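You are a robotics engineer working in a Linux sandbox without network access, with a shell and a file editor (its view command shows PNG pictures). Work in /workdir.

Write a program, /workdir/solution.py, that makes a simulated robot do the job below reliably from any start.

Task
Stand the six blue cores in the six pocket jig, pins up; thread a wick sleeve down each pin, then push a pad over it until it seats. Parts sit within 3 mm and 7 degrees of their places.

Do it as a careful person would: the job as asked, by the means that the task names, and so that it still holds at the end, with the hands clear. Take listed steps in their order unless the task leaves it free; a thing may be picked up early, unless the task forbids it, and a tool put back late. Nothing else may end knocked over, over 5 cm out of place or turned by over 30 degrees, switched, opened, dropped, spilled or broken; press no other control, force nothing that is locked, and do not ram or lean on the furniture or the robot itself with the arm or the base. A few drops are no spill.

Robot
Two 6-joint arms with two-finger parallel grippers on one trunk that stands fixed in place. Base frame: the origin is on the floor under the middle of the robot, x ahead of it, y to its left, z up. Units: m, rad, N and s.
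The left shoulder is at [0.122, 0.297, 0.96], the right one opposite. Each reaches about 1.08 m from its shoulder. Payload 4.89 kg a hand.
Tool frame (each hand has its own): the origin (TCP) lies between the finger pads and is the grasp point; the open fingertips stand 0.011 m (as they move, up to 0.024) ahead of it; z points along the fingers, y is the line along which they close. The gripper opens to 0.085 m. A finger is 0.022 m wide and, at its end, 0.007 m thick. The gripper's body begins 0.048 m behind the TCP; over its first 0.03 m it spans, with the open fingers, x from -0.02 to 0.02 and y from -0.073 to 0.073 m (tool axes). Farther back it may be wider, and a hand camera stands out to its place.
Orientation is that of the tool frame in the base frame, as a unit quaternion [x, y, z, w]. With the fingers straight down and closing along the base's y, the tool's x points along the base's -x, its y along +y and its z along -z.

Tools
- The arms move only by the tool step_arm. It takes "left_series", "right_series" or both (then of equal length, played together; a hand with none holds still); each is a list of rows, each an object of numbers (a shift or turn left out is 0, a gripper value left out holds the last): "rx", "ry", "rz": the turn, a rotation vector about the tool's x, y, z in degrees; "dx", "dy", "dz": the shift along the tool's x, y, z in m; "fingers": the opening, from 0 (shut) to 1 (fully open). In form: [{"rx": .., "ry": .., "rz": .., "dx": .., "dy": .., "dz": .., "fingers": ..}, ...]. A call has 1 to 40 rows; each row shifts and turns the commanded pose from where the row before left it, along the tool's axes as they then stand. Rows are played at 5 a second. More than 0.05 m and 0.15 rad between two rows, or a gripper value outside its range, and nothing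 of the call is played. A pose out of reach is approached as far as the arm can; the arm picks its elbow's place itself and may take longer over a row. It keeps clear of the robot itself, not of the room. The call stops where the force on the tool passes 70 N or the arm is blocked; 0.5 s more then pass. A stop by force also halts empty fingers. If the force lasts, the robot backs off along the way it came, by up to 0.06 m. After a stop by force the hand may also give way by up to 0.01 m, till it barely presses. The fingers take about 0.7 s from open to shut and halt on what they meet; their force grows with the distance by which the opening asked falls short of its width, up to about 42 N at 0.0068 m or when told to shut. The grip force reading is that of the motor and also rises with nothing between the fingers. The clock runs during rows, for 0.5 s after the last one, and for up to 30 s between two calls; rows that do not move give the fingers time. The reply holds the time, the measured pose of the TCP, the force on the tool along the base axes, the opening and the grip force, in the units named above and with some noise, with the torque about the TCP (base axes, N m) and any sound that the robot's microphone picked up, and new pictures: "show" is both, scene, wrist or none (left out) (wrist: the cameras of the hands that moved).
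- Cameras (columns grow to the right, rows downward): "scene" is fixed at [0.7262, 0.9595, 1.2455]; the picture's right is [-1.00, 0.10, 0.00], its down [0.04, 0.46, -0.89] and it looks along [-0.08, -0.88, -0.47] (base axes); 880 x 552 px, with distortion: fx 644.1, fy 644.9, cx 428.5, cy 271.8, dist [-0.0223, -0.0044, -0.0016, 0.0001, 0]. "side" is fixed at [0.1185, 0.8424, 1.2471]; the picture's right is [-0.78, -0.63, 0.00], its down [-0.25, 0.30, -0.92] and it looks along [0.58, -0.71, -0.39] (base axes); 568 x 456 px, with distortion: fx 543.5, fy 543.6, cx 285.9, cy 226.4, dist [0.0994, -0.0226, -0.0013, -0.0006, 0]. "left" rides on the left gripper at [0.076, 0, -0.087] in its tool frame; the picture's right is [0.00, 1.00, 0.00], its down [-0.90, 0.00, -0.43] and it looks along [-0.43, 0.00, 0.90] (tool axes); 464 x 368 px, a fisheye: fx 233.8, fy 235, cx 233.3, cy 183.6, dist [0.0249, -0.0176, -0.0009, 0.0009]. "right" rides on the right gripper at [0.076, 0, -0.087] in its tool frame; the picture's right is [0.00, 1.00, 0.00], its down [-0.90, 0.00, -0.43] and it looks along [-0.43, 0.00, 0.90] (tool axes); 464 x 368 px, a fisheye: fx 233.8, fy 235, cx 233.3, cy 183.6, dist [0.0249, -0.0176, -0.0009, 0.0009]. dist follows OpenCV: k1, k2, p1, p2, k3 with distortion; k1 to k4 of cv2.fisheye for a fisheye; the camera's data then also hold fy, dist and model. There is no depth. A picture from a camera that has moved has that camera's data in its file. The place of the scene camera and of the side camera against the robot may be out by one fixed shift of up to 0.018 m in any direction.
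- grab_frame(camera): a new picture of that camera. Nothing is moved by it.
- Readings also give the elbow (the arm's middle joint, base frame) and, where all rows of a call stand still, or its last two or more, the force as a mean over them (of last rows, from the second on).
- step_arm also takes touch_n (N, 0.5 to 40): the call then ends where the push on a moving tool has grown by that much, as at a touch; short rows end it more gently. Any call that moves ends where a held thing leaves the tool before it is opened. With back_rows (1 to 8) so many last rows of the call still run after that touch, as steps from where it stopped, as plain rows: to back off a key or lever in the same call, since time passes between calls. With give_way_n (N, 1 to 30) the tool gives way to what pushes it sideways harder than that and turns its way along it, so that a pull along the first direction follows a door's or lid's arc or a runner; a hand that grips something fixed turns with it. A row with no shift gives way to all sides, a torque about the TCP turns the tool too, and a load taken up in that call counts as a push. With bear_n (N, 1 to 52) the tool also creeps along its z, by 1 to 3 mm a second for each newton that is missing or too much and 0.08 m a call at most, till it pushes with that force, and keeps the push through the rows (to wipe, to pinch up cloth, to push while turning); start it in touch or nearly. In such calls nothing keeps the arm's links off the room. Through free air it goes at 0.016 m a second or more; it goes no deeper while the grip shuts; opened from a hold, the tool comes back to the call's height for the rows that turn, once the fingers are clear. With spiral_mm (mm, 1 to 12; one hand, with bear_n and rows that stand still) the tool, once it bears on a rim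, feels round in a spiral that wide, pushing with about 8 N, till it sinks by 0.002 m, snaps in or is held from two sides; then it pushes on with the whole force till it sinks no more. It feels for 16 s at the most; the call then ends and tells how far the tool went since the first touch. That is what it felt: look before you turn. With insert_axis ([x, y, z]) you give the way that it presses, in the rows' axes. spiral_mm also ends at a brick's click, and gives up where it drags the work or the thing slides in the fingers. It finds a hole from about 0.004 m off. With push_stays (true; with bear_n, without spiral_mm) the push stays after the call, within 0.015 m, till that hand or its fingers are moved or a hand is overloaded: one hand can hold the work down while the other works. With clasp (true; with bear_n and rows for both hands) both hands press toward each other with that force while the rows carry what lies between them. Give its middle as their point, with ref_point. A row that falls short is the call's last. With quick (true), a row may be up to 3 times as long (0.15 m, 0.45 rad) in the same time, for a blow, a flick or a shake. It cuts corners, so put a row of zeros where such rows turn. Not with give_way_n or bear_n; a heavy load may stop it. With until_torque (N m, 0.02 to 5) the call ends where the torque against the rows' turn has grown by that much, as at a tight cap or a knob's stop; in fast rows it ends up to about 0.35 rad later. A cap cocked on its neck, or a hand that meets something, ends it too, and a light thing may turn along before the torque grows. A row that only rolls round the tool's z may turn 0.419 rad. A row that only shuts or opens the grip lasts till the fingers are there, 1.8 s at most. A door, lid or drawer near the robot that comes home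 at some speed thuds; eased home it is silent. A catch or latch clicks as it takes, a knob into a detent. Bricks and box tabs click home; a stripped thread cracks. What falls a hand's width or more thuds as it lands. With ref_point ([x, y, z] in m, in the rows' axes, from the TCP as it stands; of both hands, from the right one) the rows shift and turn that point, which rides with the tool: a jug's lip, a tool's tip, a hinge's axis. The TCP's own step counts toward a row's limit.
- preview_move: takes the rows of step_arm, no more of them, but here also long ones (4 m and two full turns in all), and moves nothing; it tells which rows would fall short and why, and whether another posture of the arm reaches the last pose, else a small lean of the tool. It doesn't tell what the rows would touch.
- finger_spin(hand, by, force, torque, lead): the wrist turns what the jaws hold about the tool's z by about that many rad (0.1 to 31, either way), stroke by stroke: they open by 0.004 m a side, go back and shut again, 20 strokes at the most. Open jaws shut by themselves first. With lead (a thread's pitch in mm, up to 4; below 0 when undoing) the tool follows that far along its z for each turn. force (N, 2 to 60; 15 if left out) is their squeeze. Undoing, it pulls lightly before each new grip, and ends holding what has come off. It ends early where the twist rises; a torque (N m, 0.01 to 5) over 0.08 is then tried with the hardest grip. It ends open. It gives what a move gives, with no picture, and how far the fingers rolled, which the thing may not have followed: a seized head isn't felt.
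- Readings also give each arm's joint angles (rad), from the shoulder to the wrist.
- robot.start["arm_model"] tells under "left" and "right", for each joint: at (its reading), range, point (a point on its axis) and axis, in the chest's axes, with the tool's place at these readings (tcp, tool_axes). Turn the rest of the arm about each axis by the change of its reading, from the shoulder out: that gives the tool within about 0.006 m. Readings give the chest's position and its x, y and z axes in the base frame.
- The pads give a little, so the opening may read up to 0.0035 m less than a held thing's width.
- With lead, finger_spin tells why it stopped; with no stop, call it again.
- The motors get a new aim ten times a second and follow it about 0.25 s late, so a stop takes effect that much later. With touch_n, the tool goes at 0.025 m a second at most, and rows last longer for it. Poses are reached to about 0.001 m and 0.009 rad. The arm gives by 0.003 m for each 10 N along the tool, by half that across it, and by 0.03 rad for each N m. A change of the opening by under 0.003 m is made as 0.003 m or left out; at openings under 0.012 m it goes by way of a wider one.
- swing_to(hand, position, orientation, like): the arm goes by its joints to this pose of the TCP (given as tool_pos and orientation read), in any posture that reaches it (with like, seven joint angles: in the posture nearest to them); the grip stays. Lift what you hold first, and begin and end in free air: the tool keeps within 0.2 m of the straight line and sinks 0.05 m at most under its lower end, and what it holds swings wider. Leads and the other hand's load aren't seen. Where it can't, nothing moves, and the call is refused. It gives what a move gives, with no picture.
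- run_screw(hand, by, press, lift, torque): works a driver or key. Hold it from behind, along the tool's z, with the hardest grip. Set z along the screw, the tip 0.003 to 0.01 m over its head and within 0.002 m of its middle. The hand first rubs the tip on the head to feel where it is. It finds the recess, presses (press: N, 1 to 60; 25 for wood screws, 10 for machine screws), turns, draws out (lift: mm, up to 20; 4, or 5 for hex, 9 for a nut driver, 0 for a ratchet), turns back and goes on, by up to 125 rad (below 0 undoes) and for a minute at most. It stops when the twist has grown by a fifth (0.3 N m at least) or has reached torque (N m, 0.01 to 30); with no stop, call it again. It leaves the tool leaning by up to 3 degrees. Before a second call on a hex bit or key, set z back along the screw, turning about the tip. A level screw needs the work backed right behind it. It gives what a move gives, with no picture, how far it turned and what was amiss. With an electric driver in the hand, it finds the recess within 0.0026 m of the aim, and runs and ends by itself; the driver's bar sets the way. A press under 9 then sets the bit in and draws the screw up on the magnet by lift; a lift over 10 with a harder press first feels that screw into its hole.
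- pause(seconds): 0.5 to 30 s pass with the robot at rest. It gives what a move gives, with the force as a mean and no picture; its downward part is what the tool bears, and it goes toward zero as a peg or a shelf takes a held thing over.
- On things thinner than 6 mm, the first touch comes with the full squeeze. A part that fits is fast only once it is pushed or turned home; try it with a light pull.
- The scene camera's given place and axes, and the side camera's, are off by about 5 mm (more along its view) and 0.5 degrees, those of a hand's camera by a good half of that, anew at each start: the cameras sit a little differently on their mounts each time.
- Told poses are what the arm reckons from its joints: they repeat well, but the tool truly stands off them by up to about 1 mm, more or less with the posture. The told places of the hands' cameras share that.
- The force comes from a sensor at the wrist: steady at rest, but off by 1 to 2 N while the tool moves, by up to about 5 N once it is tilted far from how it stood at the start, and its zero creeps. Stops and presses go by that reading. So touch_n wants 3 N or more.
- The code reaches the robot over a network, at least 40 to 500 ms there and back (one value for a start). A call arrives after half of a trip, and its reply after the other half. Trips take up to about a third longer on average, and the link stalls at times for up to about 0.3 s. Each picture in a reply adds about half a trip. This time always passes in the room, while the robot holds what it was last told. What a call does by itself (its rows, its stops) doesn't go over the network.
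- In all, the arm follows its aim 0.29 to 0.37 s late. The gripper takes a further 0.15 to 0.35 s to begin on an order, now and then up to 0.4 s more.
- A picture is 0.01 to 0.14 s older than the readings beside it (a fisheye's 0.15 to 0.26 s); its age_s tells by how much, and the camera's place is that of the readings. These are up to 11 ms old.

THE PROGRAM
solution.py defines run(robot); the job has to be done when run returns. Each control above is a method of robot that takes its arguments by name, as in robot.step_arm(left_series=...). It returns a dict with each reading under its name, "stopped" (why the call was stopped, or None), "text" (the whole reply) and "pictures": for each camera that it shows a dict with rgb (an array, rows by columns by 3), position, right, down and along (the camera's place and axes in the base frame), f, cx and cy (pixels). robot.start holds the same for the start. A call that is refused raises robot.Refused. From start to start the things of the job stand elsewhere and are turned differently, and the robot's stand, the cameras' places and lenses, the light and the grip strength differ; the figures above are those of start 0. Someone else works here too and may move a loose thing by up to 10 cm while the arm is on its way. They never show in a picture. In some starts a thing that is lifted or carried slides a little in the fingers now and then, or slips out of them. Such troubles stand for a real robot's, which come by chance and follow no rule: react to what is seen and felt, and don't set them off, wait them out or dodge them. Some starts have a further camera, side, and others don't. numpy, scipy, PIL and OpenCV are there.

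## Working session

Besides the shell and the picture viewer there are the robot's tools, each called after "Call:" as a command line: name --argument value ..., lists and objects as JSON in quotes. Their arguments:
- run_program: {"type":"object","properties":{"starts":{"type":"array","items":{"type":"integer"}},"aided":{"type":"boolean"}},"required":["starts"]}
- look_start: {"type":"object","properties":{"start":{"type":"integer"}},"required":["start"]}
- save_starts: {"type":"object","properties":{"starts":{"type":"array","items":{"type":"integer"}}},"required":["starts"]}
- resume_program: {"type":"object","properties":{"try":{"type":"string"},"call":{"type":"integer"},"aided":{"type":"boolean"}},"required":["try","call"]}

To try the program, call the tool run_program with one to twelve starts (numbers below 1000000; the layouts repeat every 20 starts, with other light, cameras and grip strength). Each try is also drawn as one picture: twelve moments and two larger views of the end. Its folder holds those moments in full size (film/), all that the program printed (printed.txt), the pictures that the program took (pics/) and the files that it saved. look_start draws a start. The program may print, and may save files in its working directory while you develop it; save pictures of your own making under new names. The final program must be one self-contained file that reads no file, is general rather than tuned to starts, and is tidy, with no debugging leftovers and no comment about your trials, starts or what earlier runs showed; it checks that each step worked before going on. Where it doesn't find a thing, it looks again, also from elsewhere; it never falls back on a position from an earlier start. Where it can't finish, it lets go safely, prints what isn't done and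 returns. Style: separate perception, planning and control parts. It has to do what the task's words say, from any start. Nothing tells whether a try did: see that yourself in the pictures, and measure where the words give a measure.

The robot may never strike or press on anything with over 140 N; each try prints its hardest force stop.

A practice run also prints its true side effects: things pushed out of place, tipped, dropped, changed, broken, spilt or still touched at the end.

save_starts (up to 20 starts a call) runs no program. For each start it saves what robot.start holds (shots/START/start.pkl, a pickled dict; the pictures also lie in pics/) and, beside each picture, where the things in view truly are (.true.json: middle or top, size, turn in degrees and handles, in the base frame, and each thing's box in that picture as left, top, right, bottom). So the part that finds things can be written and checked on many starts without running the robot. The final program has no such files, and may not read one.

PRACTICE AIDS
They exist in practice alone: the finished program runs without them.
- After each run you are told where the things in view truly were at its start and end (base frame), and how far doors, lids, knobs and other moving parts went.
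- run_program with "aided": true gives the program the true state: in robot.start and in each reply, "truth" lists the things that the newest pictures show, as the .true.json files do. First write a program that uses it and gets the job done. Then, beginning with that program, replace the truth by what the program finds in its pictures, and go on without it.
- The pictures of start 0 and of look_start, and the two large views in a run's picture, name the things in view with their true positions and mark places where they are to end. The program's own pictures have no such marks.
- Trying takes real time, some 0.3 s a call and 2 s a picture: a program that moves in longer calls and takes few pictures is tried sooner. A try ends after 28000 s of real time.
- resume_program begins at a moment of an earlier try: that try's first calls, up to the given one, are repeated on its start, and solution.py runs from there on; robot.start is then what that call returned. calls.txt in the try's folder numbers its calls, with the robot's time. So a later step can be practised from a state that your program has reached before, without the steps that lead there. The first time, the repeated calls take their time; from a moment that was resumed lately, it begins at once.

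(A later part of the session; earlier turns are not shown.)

```bash
cd /workdir && ls && wc -l src/*.py && cat dev/build.py && cat dev/exp_job.py
```

```text
dev
old
pics
runs
shots
solution.py
src
start0
   68 src/00_head.py
   46 src/01_trace.py
  136 src/05_parts.py
  133 src/10_cam.py
  109 src/11_fit.py
   97 src/12_jig.py
  194 src/14_find.py
   70 src/16_measure.py
   86 src/30_kin.py
   36 src/31_hand.py
  111 src/32_world.py
  285 src/34_plan.py
  162 src/50_arm.py
  155 src/60_scout.py
  232 src/62_handler.py
  106 src/70_job.py
 2026 total
import glob,sys
parts=sorted(glob.glob('/workdir/src/*.py'))
txt=''.join(open(p).read() for p in parts)
import re
open('/workdir/dev/lib.py','w').write(txt)
if len(sys.argv)>1:
    txt+='\n\n'+open(sys.argv[1]).read()
open('/workdir/solution.py','w').write(txt)
def run(robot):
    import pickle, traceback, time
    TRACE['file'] = open('trace.txt', 'w')
    job = Job(robot)
    step = job.mover.arms['left'].link.step
    def snap():
        W = job.world
        return dict(jig=W.jig, loose=[(p.kind.name, p.pose, p.inspected) for p in W.loose], holders=[(p.kind.name, p.pose) for p in W.holders.values()],
                    stacks=[[(p.kind.name, p.pose, p.inspected) for p in s] for s in W.stacks], load={h: a.load and (a.load.kind.name, a.load.pose.copy()) for h, a in job.mover.arms.items()}, active=job.mover.active)
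    states = {}
    def logged(**k):
        states[TRACE['count']] = snap()
        return step(**k)
    job.mover.arms['left'].link.step = logged
    try:
        job.run()
    except Exception:
        trace('CRASH', traceback.format_exc())
        print(traceback.format_exc()[-600:])
    finally:
        trace('END cpu', time.process_time(), 'pictures', len(TRACE['views']))
        pickle.dump(dict(views=TRACE['views'], states=states, start={k: v for k, v in robot.start.items() if k != 'truth'},
                         cal={h: (a.mount.nominal, a.mount.correction, job.world.jig) for h, a in job.mover.arms.items()}), open('log.pkl', 'wb'))
```

```bash
cd /workdir && cat src/00_head.py src/01_trace.py src/05_parts.py src/50_arm.py
```

```text
"""Stand six cores in the pocket jig, thread a sleeve on each pin, seat a pad over it.

The file has four parts: perception (cameras and what is measured with them), planning
(kinematics, clearances, grasps and paths), control (guarded motion) and the job itself.
Lengths are in metres, poses are 4 x 4 matrices in the robot's base frame.
"""
import copy
import itertools
from contextlib import suppress
from dataclasses import dataclass, field, replace

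import cv2
import numpy as np
from scipy.optimize import least_squares
from scipy.spatial import cKDTree
from scipy.spatial.transform import Rotation

MM = 0.001
X, Y, Z = np.eye(3)
HANDS = ("left", "right")


def unit(v):
    return v / np.linalg.norm(v, axis=-1, keepdims=True)


def turn(vector):
    """Rotation matrix of a rotation vector."""
    return cv2.Rodrigues(np.asarray(vector, float))[0]


def turn_vector(rotation):
    return Rotation.from_matrix(rotation).as_rotvec()


def make_pose(position, rotation=np.eye(3)):
    pose = np.eye(4)
    pose[:3, :3], pose[:3, 3] = rotation, position
    return pose


def inverse(pose):
    return make_pose(-pose[:3, :3].T @ pose[:3, 3], pose[:3, :3].T)


def apply(pose, points):
    return np.asarray(points, float) @ pose[:3, :3].T + pose[:3, 3]


def shifted(pose, shift):
    return make_pose(pose[:3, 3] + shift, pose[:3, :3])


def heading(angle):
    return np.array([np.cos(angle), np.sin(angle), 0.0])


def signed_angle(a, b, axis):
    """Angle about the axis that takes direction a to direction b."""
    cross = (a[1] * b[2] - a[2] * b[1], a[2] * b[0] - a[0] * b[2], a[0] * b[1] - a[1] * b[0])
    return np.arctan2(axis @ cross, a @ b - (a @ axis) * (b @ axis))


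def tool_pose(position, yaw=0.0, tilt=0.0):
    """Fingers down and the camera towards the robot, then tilted and yawed (degrees)."""
    down = np.diag([-1.0, 1.0, -1.0])
    return make_pose(position, turn(Z * np.radians(yaw)) @ down @ turn(Y * np.radians(tilt)))


np.set_printoptions(suppress=True, precision=2, linewidth=200)
TRACE = {"file": None, "calls": None, "time": 0.0, "views": [], "count": 0, "truth": None, "reply": None}
TRUE_NAMES = {"core": "blue core", "sleeve": "long wick sleeve", "pad": "bored pad"}


def trace(*items):
    items = [round(float(i), 2) if isinstance(i, (float, np.floating)) else i for i in items]
    print("%.1f #%d" % (TRACE["time"], TRACE["count"]), *items, file=TRACE["file"], flush=True)


def trace_tag(*items):
    TRACE["tag"] = " ".join(map(str, items))


def trace_view(arm):
    r = arm.link.readings
    TRACE["views"].append((TRACE["time"], arm.name, TRACE.get("tag"), r["pictures"][arm.name], arm.opening, r.get("truth")))


def truth_off(kind, pose):
    """True middle less the believed one (mm), the true yaw and tilt."""
    middle = apply(pose, Z * kind.length / 2)
    things = [o for o in TRACE["truth"] or [] if o["name"] == TRUE_NAMES[kind.name]]
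    if not things:
        return "T:none"
    o = min(things, key=lambda o: np.linalg.norm(np.array(o["centre"]) - middle))
    yaw, tilt = np.degrees(np.arctan2(pose[1, 0], pose[0, 0])), np.degrees(np.arccos(np.clip(pose[2, 2], -1, 1)))
    return "T:%s yaw %.0f/%.0f tilt %.0f/%.0f" % (((np.array(o["centre"]) - middle) * 1000).round(1), o["yaw"], yaw, o["tilt"], tilt)


def trace_call(arguments, reply):
    TRACE["time"] = reply["time"]
    TRACE["count"] += 1
    if reply.get("pictures"):
        TRACE["truth"] = reply.get("truth")
    extra = [l for l in reply["text"].split("\n") if not any(l.startswith(k + ":") for k in reply) and not l.startswith(("left joints", "right joints", "stopped in row"))]
    if TRACE["calls"] is None:
        TRACE["calls"] = open("moves.txt", "w")
    for hand in HANDS:
        rows = arguments.get(hand + "_series")
        if rows:
            options = {k: v for k, v in arguments.items() if "series" not in k}
            print(TRACE["count"], reply["time"], hand, len(rows), [round(r["fingers"] * 85, 1) for r in rows if "fingers" in r], options, np.array(reply[hand + "_tool_pos"]) * 1000, reply[hand + "_ft_force"], reply[hand + "_width"], reply[hand + "_gripper_force"], (reply["stopped"] or "")[:70], extra, file=TRACE["calls"], flush=True)
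    if extra:
        trace("  reply:", extra)

# --------------------------------------------------------------------------------------
# Parts and fixtures. A part's frame has its origin at the foot, x along its width and
# z along its pin or bore. The jig's frame lies amid the pockets' rims, with x along the
# row and y towards the robot.
# --------------------------------------------------------------------------------------

class Prism:
    """A convex solid along z, given in mm: a rectangle with corners rounded to this radius."""

    def __init__(self, width, thickness, low, high, radius=0.0, x=0.0, y=0.0):
        self.rounded = radius > 0
        self.low = np.array([x - width / 2, y - thickness / 2, low]) * MM
        self.high = np.array([x + width / 2, y + thickness / 2, high]) * MM
        count = 24 if self.rounded else 4
        angles = (np.arange(count) + 0.5) * 2 * np.pi / count
        circle = np.column_stack([np.cos(angles), np.sin(angles), np.zeros(count)])
        inner = np.sign(circle) * [width / 2 - radius, thickness / 2 - radius, 0]
        self.corners = (inner + radius * circle + [x, y, 0]) * MM
        self.sides = np.roll(self.corners, -1, axis=0) - self.corners
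        self.normals = np.vstack([unit(np.cross(self.sides, Z)), -Z, Z])
        self.levels = np.append((self.normals[:-2] * self.corners).sum(axis=1), [-low * MM, high * MM])

    def edges(self, eye):
        """Start and run of each edge that shows from the eye, the silhouette included."""
        facing = self.normals @ eye > self.levels
        front, starts, runs = facing[:-2], [], []
        for cap, level in zip(facing[-2:], (self.low[2], self.high[2])):
            if cap or self.high[2] > self.low[2]:
                starts.append(self.corners[front | cap] + level * Z)
                runs.append(self.sides[front | cap])
        upright = (front != np.roll(front, 1)) | (front & (not self.rounded))
        starts.append(self.corners[upright] + self.low[2] * Z)
        runs.append(np.tile((self.high - self.low) * Z, (upright.sum(), 1)))
        return np.vstack(starts), np.vstack(runs)

    def shifted(self, shift):
        other = copy.copy(self)
        other.low, other.high = self.low + shift, self.high + shift
        other.corners, other.levels = self.corners + shift * (X + Y), self.levels + self.normals @ shift
        return other

    @property
    def vertices(self):
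        return np.vstack([self.corners + level * Z for level in (self.low[2], self.high[2])])

    def hides(self, points, eye):
        rates = (eye - points) @ self.normals.T + 1e-12
        crossings = (self.levels - 0.2 * MM - points @ self.normals.T) / rates
        enter = np.where(rates < 0, crossings, 0).max(axis=1)
        return enter < np.where(rates > 0, crossings, 1).min(axis=1)


@dataclass(frozen=True, eq=False)
class Kind:
    """A kind of thing: the solids that a camera sees, and the boxes that the hand keeps off."""
    name: str
    looks: tuple
    bulk: tuple
    width: float = 0.0     # between the jaws
    seat: float = 0.0      # height of its foot over the pocket's rim when it is in place

    @property
    def length(self):
        return self.bulk[-1].high[2]


CELL, FLANGE = Prism(21.6, 12.2, 2.4, 21.4, x=-1.9), Prism(31.6, 18, 37.6, 40, 8)
PIN = Prism(2.4, 2.4, 46, 80.2, 1.2)
CORE = Kind("core", (CELL, Prism(24.2, 13.4, 21.4, 37.6, 3.4, x=-0.8), FLANGE, Prism(3.8, 3.8, 40, 46, 1.9), PIN),
            (Prism(28, 13, 0, 37), Prism(32, 18, 37, 40), Prism(2.4, 2.4, 40, 80)), 28 * MM, -20 * MM)
SLEEVE = Kind("sleeve", (Prism(5.8, 5.8, 0, 22, 2.9), Prism(3.4, 3.4, 22, 22, 1.7)), (Prism(6, 6, 0, 22),), 6 * MM, 26 * MM)
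PAD = Kind("pad", (Prism(31.5, 17.6, 0, 30, 7.9), Prism(6.4, 6.4, 0, 0, 3.2), Prism(6.4, 6.4, 30, 30, 3.2)),
           (Prism(32, 18, 0, 30),), 32 * MM, 20 * MM)
LAYERS = (CORE, SLEEVE, PAD)
SQUEEZED_PAD = (Prism(30, 17.6, 0, 30, 7.7), *PAD.looks[1:])
LIT_PAD_TOP = (Prism(32.7, 18.8, 30, 30, 8.5),)       # a bright face shows a little larger than it is
RACKED_SLEEVE = (Prism(5.8, 5.8, 7, 22, 2.9), SLEEVE.looks[1])
RACK_HOLES = [np.array([(index - 2.5) * 34, 0, 5]) * MM for index in range(6)]
RACK = Kind("rack", (Prism(204, 40, 12, 12),), (Prism(204, 40, 0, 12),))
TRAY = Kind("tray", (Prism(202.5, 182, 12, 12, 10),),
            (Prism(205, 185, 0, 4), *(Prism(205, 4, 0, 14, y=y) for y in (-90.5, 90.5)),
             *(Prism(4, 185, 0, 14, x=x) for x in (-100.5, 100.5))))
POCKET = Kind("pocket", (Prism(41.5, 28, 0, 0), Prism(32, 18, 0, 0)), (Prism(41.5, 28, -26, 0),))

# The grey strip on the camera's side of an open finger, and its middle in the tool frame, less half the opening.
FINGER_STRIP, FINGER_STRIP_AT = Prism(5.2, 34.3, 0, 0), np.array([10.96, 4.25, -9.37]) * MM

# In the base frame: the robot's trunk, and what is assumed of the bench until the jig is found.
TRUNK = ((-0.15, -0.40, 0.0), (0.13, 0.40, 1.05))
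UNSEEN_BENCH = ((0.40, -1.0, 0.0), (1.5, 1.0, 0.86))
BENCH_GUESS = 0.76
WORKSPACE = ((0.40, -0.55), (1.15, 0.68))

POCKETS, POCKET_PITCH, POCKET_HEIGHT = 6, 48 * MM, 26 * MM
POCKET_BLOCK = np.array([41.5, 28.0]) * MM
POCKET_HOLE = np.array([28.0, 14.0]) * MM

# What stands on the bench, as ranges along the jig's x and y, and the height over the bench.
BENCH_TOP = ((-1.5, 0.44), (-1.0, 0.21))
SURVEYED = ((-0.66, 0.46), (-0.24, 0.235))
LOOSE_LAYER = 0.024
FURNITURE = {
    "jig plate": ((-0.166, 0.166), (-0.031, 0.031), 0.006),
    "drawer cabinet": ((-0.05, 0.37), (-0.50, -0.20), 0.22),
    "reject bin": ((-0.242, -0.078), (-0.28, -0.063), 0.09),
    "control box": ((-0.63, -0.268), (-0.30, -0.048), 0.078),
    "emergency stop": ((-0.57, -0.50), (-0.13, -0.06), 0.105),
    "knobs and display": ((-0.63, -0.268), (-0.30, -0.15), 0.17),
    "sample stand": ((-0.297, -0.231), (-0.026, 0.016), 0.028),
    "sample": ((-0.282, -0.246), (-0.016, 0.006), 0.094),
    "next station": ((-1.5, -0.65), (-0.30, -0.04), 0.13),
}


@dataclass(eq=False)
class Part:
    kind: Kind
    pose: np.ndarray
    inspected: bool = False

    @property
    def middle(self):
        return apply(self.pose, Z * self.kind.length / 2)

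    @property
    def upright(self):
        return abs(self.pose[2, 2]) > 0.7

    @property
    def boxes(self):
        return [(self.pose, box.low, box.high) for box in self.kind.bulk]

    def distance(self, point):
        local = apply(inverse(self.pose), point)
        return min(np.linalg.norm(local - np.clip(local, box.low, box.high)) for box in self.kind.bulk)


# ======================================================================================
# Control
# ======================================================================================

class Trouble(Exception):
    """A step did not go as planned."""


class Surprise(Trouble):
    """The bench is not as it was thought to be, at least about this spot."""

    def __init__(self, message, spot=None):
        super().__init__(message)
        self.spot = spot


class NoWay(Trouble):
    """No clear path leads to a pose."""


class Slip(Trouble):
    """The robot stopped because what it held seemed to leave the fingers."""


class Link:
    """The robot and its latest readings."""

    def __init__(self, robot):
        self.robot, self.readings = robot, dict(robot.start)

    def step(self, **arguments):
        try:
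            reply = self.robot.step_arm(**arguments)
        except self.robot.Refused as refusal:
            raise Trouble(f"the robot refused a move: {refusal}") from refusal
        self.readings.update(reply)
        trace_call(arguments, reply)
        return reply


def row_between(before, after):
    step = inverse(before) @ after
    values = np.round([*step[:3, 3], *np.degrees(turn_vector(step[:3, :3]))], 6)
    return dict(zip(("dx", "dy", "dz", "rx", "ry", "rz"), map(float, values)))


class Arm:
    """One arm: its readings, its camera, its motions and the part that it holds."""

    FULL_OPENING = 0.085
    ROWS_A_CALL = 40

    def __init__(self, link, name):
        self.link, self.name, self.load = link, name, None
        self.kinematics = Kinematics(link.readings, name)
        told = View(link.readings["pictures"][name], Mount(np.eye(4)), self.opening).told
        self.mount = Mount(inverse(self.pose) @ told)

    def reading(self, key):
        return self.link.readings[f"{self.name}_{key}"]

    @property
    def pose(self):
        return make_pose(self.reading("tool_pos"), Rotation.from_quat(self.reading("orientation")).as_matrix())

    @property
    def opening(self):
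        return max(0.0, self.reading("width"))

    def play(self, poses, opening=None, still=0, look=False, **options):
        """Run through the poses, one a row, and return why the robot stopped early, if it did.

        The fingers close on the way, but open only on arrival.
        """
        opens_at = None if opening is None else 0 if opening < self.opening else len(poses)
        poses = poses + [poses[-1] if poses else self.pose] * still
        for end in reversed(range(len(poses), 0, -self.ROWS_A_CALL)):
            first = max(0, end - self.ROWS_A_CALL)
            rows = list(map(row_between, [self.pose] + poses[first:end], poses[first:end]))
            if opens_at in range(first, end):
                rows[opens_at - first]["fingers"] = float(np.clip(opening / self.FULL_OPENING, 0, 1))
            if look and end == len(poses):
                options["show"] = "wrist"
            reply = self.link.step(**{f"{self.name}_series": rows}, **options)
            if reply["stopped"] or "out of reach" in reply["text"]:
                return reply["stopped"] or "out of reach"
        return None

    def follow(self, poses, **options):
        """Run through the poses and make sure that the last one is reached."""
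        stopped = self.play(poses, **options)
        if stopped and "left the tool" in stopped:
            raise Slip(f"the {self.name} hand lost its hold")
        if stopped:
            raise Surprise(f"the {self.name} arm stopped: {stopped}")
        if poses:
            distance, angle = pose_gap(self.pose, poses[-1])
            if distance > 6 * MM or angle > 0.04:
                raise Trouble(f"the {self.name} arm fell short by {distance / MM:.0f} mm")

    def shift(self, shift, **options):
        self.follow(straight(self.pose, shifted(self.pose, shift), 0.015), **options)

    def lower(self, goal, force, step=4 * MM):
        """Line up over the goal and come down on it until the tool meets that force; returns the height left."""
        over = shifted(goal, (self.pose - goal)[2, 3] * Z)
        self.play(straight(self.pose, over, step, 0.03) + [over] + straight(over, goal, step), touch_n=force)
        return (self.pose - goal)[2, 3]

    def grip(self, opening):
        """Drive the fingers to an opening and return the one that they reach."""
        for _ in range(2):
            if not self.play([], opening=opening, still=1):
                break
        return self.opening

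    def view(self):
        """The picture that came with the latest reply."""
        trace_view(self)
        return View(self.link.readings["pictures"][self.name], self.mount, self.opening)

    def look(self):
        self.play([], still=1, look=True)
        return self.view()


class Mover:
    """Takes either hand to a pose along a clear path, with the other hand out of the way."""

    PARKED = {"left": tool_pose([0.45, 0.62, 1.05]), "right": tool_pose([0.45, -0.62, 1.05])}

    def __init__(self, robot, world):
        link = Link(robot)
        self.arms = {hand: Arm(link, hand) for hand in HANDS}
        self.world, self.active = world, HANDS[0]

    @property
    def hands(self):
        """Both hands, the one at work first."""
        return sorted(HANDS, key=lambda hand: hand != self.active)

    def path(self, hand, goal, opening=None):
        arm = self.arms[hand]
        body = Body(arm.kinematics, min(arm.opening, arm.opening if opening is None else opening), arm.load, reserve=0.3)
        path = plan_path(body, arm.pose, goal, self.world.transit_obstacles())
        if path is None:
            raise NoWay(f"the {hand} arm has no clear way")
        return path

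    def park(self, hand):
        if pose_gap(self.arms[hand].pose, self.PARKED[hand])[0] > 0.02:
            self.arms[hand].follow(self.path(hand, self.PARKED[hand]))

    def go(self, hand, goal, opening=None, look=False):
        """Take a hand to a pose; with 'look', return the picture from there."""
        path, arm = self.path(hand, goal, opening), self.arms[hand]
        self.park(next(other for other in HANDS if other != hand))
        self.active = hand
        arm.follow(path, opening=opening, still=2 if look else 1, look=look)
        return arm.view() if look else None
```

```bash
cd /workdir && cat src/62_handler.py src/70_job.py
```

```text
class Handler:
    """Takes parts, carries them and puts them down or in place, and checks each of these steps."""

    NUDGES = np.array([(0, 0, 0), (0, 0, 0), (0, 1.5, 0), (0, -1.5, 0), (1.5, 0, 0), (-1.5, 0, 0)]) * MM
    ENTERED = {CORE: -2 * MM, SLEEVE: 52 * MM, PAD: 56.5 * MM}      # a foot below this height has found its way in
    THREADED = 54 * MM

    def __init__(self, world, planner, mover, scout):
        self.world, self.planner, self.mover, self.scout = world, planner, mover, scout

    def transfer(self, transfer):
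        """Carry out a transfer. If that fails with the part in the hand, the part is laid down again."""
        grasp, arm = transfer.grasp, self.mover.arms[transfer.grasp.hand]
        kind = grasp.part.kind
        trace("transfer", kind.name, grasp.hand, transfer.pocket, apply(inverse(self.world.bench), grasp.part.middle) * 1000, "tool z", grasp.pose[:3, 2], "x", grasp.pose[:3, 0], grasp.width * 1000, grasp.opening * 1000, np.degrees(grasp.skew))
        try:
            self.take(arm, transfer)
            if transfer.pocket is None:
                self.lay(arm, transfer.goal, grasp.opening)
            else:
                self.seat(arm, transfer)
        except Trouble:
            if arm.load:
                self.planner.failed.append(grasp.pose)
                self.put_back(arm, transfer)
            raise
        if transfer.pocket is not None:
            self.settle(kind, transfer.pocket)

    def take(self, arm, transfer):
        grasp, part = transfer.grasp, transfer.grasp.part
        trace_tag("hover", part.kind.name)
        self.scout.confirm(part, self.mover.go(arm.name, shifted(grasp.pose, HOVER * Z), grasp.opening, look=True))
        left = arm.lower(grasp.pose, 6, 3 * MM)
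        trace("  down", (arm.pose - grasp.pose)[:3, 3] * 1000)
        if left > 3 * MM or not self.close_on(arm, grasp, lightly=transfer.pocket is not None):
            self.planner.failed.append(grasp.pose)
            part.inspected = False
            arm.grip(grasp.opening)
            arm.shift((HOVER - left) * Z)
            raise Trouble(f"the fingers did not get a good hold of a {part.kind.name}")
        self.world.loose.remove(part)
        arm.load = Part(part.kind, shifted(transfer.held, (grasp.pose - arm.pose)[:3, 3] @ arm.pose[:3, :3] * [1, 0, 1]))
        trace_tag("lifted", part.kind.name)
        over = shifted(arm.pose, HOVER * Z)
        if arm.play(straight(arm.pose, over, 0.012)):
            self.check_hold(arm)
            arm.follow(straight(arm.pose, over, 0.012))
        if part.kind is PAD:
            self.check_hold(arm)

    def close_on(self, arm, grasp, lightly):
        """Shut the fingers on a part. A pad that is to go over a sleeve is held so lightly that its bore stays round."""
        if grasp.part.kind is not PAD:
            return abs(arm.grip(0.0) - grasp.width + 0.4 * MM) < 1.4 * MM
        if not lightly:
            return arm.grip(grasp.width - 6 * MM) < grasp.width
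        asked = aim = grasp.width - 2 * MM
        for _ in range(3):
            miss = arm.grip(asked) - aim
            trace("  pad width", asked * 1000, arm.opening * 1000)
            if -1.7 * MM < miss < 1.2 * MM:
                return True
            asked -= 0.7 * miss
            arm.grip(grasp.opening)
        return False

    def check_hold(self, arm, view=None):
        """Measure how the part sits in the fingers and return whether it showed well; raises if it is gone."""
        load = arm.load
        if arm.opening > load.kind.width / 3:
            pose, support = measure_held(view or arm.look(), load)
            trace("  held", TRACE["held"], (pose - load.pose)[:3, 3] * 1000, arm.opening * 1000, truth_off(load.kind, arm.pose @ pose))
            if support > FAINT_FIT:
                load.pose = pose
            if support > CLEAR_FIT or load.kind is not PAD or self.feels_pad(arm):
                return support > FAINT_FIT
        arm.load = None
        raise Surprise(f"a {load.kind.name} has slipped out of the {arm.name} hand", arm.pose[:3, 3])

    def feels_pad(self, arm):
        """Whether a pad resists a squeeze; the fingers then go back to their light hold."""
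        opening = arm.opening
        resists = arm.grip(15 * MM) > 17 * MM
        trace("  squeeze", arm.opening * 1000)
        if resists:
            arm.grip(min(opening, PAD.width - 3 * MM))
        return resists

    def carry(self, arm, pose):
        """Bring the held part to a pose and return a picture from there, in which its hold has been checked."""
        for _ in range(4):
            try:
                view = self.mover.go(arm.name, pose @ inverse(arm.load.pose), look=True)
            except Slip:
                self.check_hold(arm)
            else:
                self.check_hold(arm, view)
                return view
        raise Trouble(f"the {arm.load.kind.name} does not stay still in the fingers")

    def lay(self, arm, goal, opening):
        trace_tag("lay", arm.load.kind.name)
        self.carry(arm, shifted(goal, HOVER * Z))
        left = arm.lower(goal @ inverse(arm.load.pose), 4, 3 * MM)
        trace("  laid", left * 1000)
        if left > 8 * MM:
            raise Trouble(f"the {arm.load.kind.name} met something on its way down")
        self.let_go(arm, opening)

    def let_go(self, arm, opening):
        self.world.loose.append(Part(arm.load.kind, arm.pose @ arm.load.pose))
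        arm.grip(opening)
        arm.load = None
        arm.shift(HOVER * Z)

    def put_back(self, arm, transfer):
        """Lay the held part where it came from, or else on a free spot, or else on what is under it."""
        grasp = transfer.grasp
        origin = grasp.part.pose @ grasp.tool @ transfer.held
        spots = self.planner.free_spots(grasp.part.middle, self.world.obstacles())[:2]
        floor = np.array([*grasp.part.middle[:2], self.world.floor_under(grasp.part.middle)])
        for goal in [origin] + [shifted(origin, spot - floor) for spot in spots]:
            try:
                return self.lay(arm, goal, grasp.opening)
            except Trouble:
                if not arm.load:
                    raise
        arm.lower(shifted(arm.pose, (self.world.bench - arm.pose)[2, 3] * Z), 4)
        self.let_go(arm, grasp.opening)

    def seat(self, arm, transfer):
        """Put the held part in its pocket or over its pin, and draw the hand back.

        A part that slips out right over its place may well have fallen into it, so that counts as letting go.
        """
        kind, index = arm.load.kind, transfer.pocket
        try:
            self.guide_in(arm, transfer)
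        except Surprise:
            if arm.load or pose_gap(arm.pose @ transfer.held, transfer.goal)[0] > 0.06:
                raise
        arm.grip(RELEASE_OPENING[kind])
        arm.load = None
        self.world.stacks[index].append(self.world.placed(kind, index))
        arm.shift(-RETREAT * arm.pose[:3, 2])

    def guide_in(self, arm, transfer):
        """Line the held part up by sight and lower it; where it meets an edge, lift it and try a little aside."""
        kind, index = arm.load.kind, transfer.pocket
        pocket = self.world.pocket(index)
        entry = shifted(transfer.goal, (ENTRY_HEIGHT[kind] - (transfer.goal - pocket)[2, 3]) * Z)
        for nudge in self.NUDGES:
            trace_tag("entry", kind.name, index)
            view = self.carry(arm, entry)
            shift = self.scout.pocket_shift(view.behind(arm.load), index) + pocket[:3, :3] @ nudge
            if self.insert(arm, shifted(transfer.goal, shift), pocket[2, 3] + shift[2]):
                return
        raise Trouble(f"a {kind.name} did not go into pocket {index + 1}")

    def insert(self, arm, goal, rim):
        """Lower the held part towards its goal; returns whether it has found its way in."""
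        load = arm.load
        if load.kind is PAD:
            trace_tag("threaded")
            arm.lower(shifted(goal, (rim + self.THREADED - goal[2, 3]) * Z) @ inverse(load.pose), 3, 3 * MM)
            if not self.check_hold(arm) or (arm.pose @ load.pose)[2, 3] - rim > self.ENTERED[PAD]:
                return False
        arm.lower(goal @ inverse(load.pose), 3, 3 * MM)
        trace("  insert", (arm.pose @ load.pose - goal)[:3, 3] * 1000, arm.reading("ft_force"), arm.opening * 1000)
        return (arm.pose @ load.pose)[2, 3] - rim < self.ENTERED[load.kind]

    def settle(self, kind, index, pressed=False):
        """Make sure that the top part of a pocket sits in its place; square it and push it home as needed."""
        stack, seat = self.world.stacks[index], self.world.placed(kind, index)
        for _ in range(5):
            if kind is PAD:
                stack[-1] = Part(kind, shifted(seat.pose, PAD.length * Z))
            part = self.scout.find_seated(kind, index)
            if part is None:
                stack.pop()
                raise Surprise(f"the {kind.name} is missing from pocket {index + 1}", seat.middle)
            stack[-1], height = part, (part.pose - seat.pose)[2, 3]
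            yaw = self.scout.pad_yaw(index, part) if kind is PAD else 0.0
            if yaw is None or abs(yaw) > np.radians(3) or (kind is PAD and height > 6 * MM):
                self.square(index, height, yaw)
                pressed = False
            elif (height < 1.8 * MM and (pressed or kind is not PAD)) or self.press(kind, index):
                stack[-1] = replace(seat, inspected=True)
                return
        raise Trouble(f"the {kind.name} in pocket {index + 1} does not sit right")

    def square(self, index, height, yaw):
        """Take a pad on its pin lightly by its flats, turn it square and bring it down to its seat."""
        opening = 36 * MM if yaw is None or height > 6 * MM else 26 * MM
        yaw_sets = [(side + np.degrees(yaw or 0.0), side) for side in (90, -90)]
        tips = PAD.seat + height + PAD.length - 12 * MM
        way = self.planner.over_pocket(index, tips, opening, yaw_sets, self.mover.hands)
        if way is None:
            raise Trouble(f"no hand reaches the pad in pocket {index + 1}")
        hand, (turned, square) = way
        arm, lean = self.mover.arms[hand], np.arccos(-square[2, 2])
        self.mover.go(hand, shifted(turned, HOVER * Z), opening)
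        left = arm.lower(turned, 4)
        if left < 6 * MM:
            arm.grip(16.5 * MM * np.cos(lean) + 12 * MM * np.sin(lean))
            trace("  square", left * 1000, np.degrees(lean), arm.opening * 1000)
            arm.play(straight(arm.pose, square, 0.01, 0.08))
            if height > 6 * MM:
                arm.lower(shifted(square, (3 * MM - height) * Z), 4, 2 * MM)
            arm.grip(26 * MM)
        arm.follow(straight(arm.pose, shifted(arm.pose, ((turned - arm.pose)[2, 3] + HOVER) * Z), 0.015))

    def press(self, kind, index):
        """Push a core or pad home with the fingertips on either side of the pin; returns whether it stopped at its seat."""
        opening, top = 8 * MM, kind.seat + (PAD.length if kind is PAD else FLANGE.high[2])
        way = self.planner.over_pocket(index, top, opening, [(0,), (180,)], self.mover.hands)
        if way is None:
            raise Trouble(f"no hand reaches pocket {index + 1}")
        hand, (home,) = way
        arm, pin_top = self.mover.arms[hand], CORE.seat + CORE.length
        home = shifted(home, FINGER_WIDTH / 2.6 * abs(home[2, 0]) * Z)
        over = shifted(home, (pin_top - top + 15 * MM) * Z)
        self.mover.go(hand, over, opening)
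        arm.lower(shifted(home, 5 * MM * Z), 5)
        arm.lower(shifted(home, -10 * MM * Z), 22 if kind is PAD else 8, MM)
        left = (arm.pose - home)[2, 3]
        trace("  press", left * 1000, arm.reading("ft_force"), arm.opening * 1000)
        arm.follow(straight(arm.pose, over, 0.012))
        return abs(left) < 2.5 * MM


# ======================================================================================
# The job
# ======================================================================================

class Job:
    """Cores, then sleeves, then pads; a step that fails is followed by a fresh look and another try."""

    PATIENCE = 14      # steps in a row that may pass without another part in place

    def __init__(self, robot):
        self.world = World()
        self.mover = Mover(robot, self.world)
        self.planner = Planner(self.world, {hand: arm.kinematics for hand, arm in self.mover.arms.items()})
        self.scout = Scout(self.world, self.planner, self.mover)
        self.handler = Handler(self.world, self.planner, self.mover, self.scout)
        self.surprise = None

    def attempt(self, step, *arguments):
        """Run a step and return whether it worked."""
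        try:
            step(*arguments)
        except Trouble as trouble:
            print(f"Setback: {trouble}.")
            trace("SETBACK", trouble)
            if isinstance(trouble, Surprise):
                self.surprise = trouble
            return False
        return True

    def catch_up(self):
        """Look the bench over again if a step has met with a surprise."""
        surprise, self.surprise = self.surprise, None
        if surprise:
            self.scout.survey(surprise.spot)

    def inspect(self, part, hand=None):
        hands = sorted(self.planner.hands_for(part.middle), key=lambda other: other != hand)
        if not self.scout.inspect(part, hands):
            raise Surprise(f"a {part.kind.name} is not where it was seen", part.middle)

    def free_pads(self):
        """Lay pads that the filled jig would hem in on open bench, while it is still empty."""
        self.catch_up()
        for pad in filter(self.planner.hemmed_in, self.world.parts(PAD)):
            if not pad.inspected:
                self.inspect(pad)
            transfer = self.planner.hemmed_in(pad) and self.planner.shifting(pad, range(POCKETS))
            if transfer:
                self.handler.transfer(transfer)

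    def advance(self, kind):
        """Take the next step towards another part of this kind in its place."""
        self.catch_up()
        transfer = self.planner.next_transfer(kind)
        doubtful = [part for part in self.world.parts(kind) if not part.inspected]
        if transfer and transfer.grasp.part.inspected:
            self.handler.transfer(transfer)
        elif transfer:
            self.inspect(transfer.grasp.part, transfer.grasp.hand)
        elif doubtful:
            self.inspect(doubtful[0])
        else:
            self.planner.failed.clear()
            raise Surprise(f"no {kind.name} is within reach")

    def fill(self, kind):
        idle = 0
        while self.world.waiting(kind) and idle < self.PATIENCE:
            wanted = self.world.wanted(kind)
            self.attempt(self.advance, kind)
            idle = 0 if self.world.wanted(kind) < wanted else idle + 1

    def review(self):
        """Look at every finished pocket once more, and put right what is not."""
        for index, stack in enumerate(self.world.stacks):
            if len(stack) == len(LAYERS):
                self.attempt(self.handler.settle, PAD, index, stack[-1].inspected)

    def undone(self):
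        """What is not done, in words."""
        for number, stack in enumerate(self.world.stacks, 1):
            lacking = [kind.name for kind in LAYERS[len(stack):]]
            if lacking:
                yield f"pocket {number} has no {', no '.join(lacking)}"
            elif not stack[-1].inspected:
                yield f"the pad in pocket {number} is not seated"

    def run(self):
        if any(self.attempt(self.scout.orient) for _ in range(3)):
            any(self.attempt(self.free_pads) for _ in range(4))
            for _ in range(2):
                for kind in LAYERS:
                    self.fill(kind)
                self.review()
                if not any(self.undone()):
                    break
        for hand in self.mover.hands:
            self.attempt(self.mover.park, hand)
        undone = "; ".join(self.undone())
        print(f"Not done: {undone}." if undone else "All six cores stand in the jig, each with its sleeve and pad.")


def run(robot):
    Job(robot).run()
```

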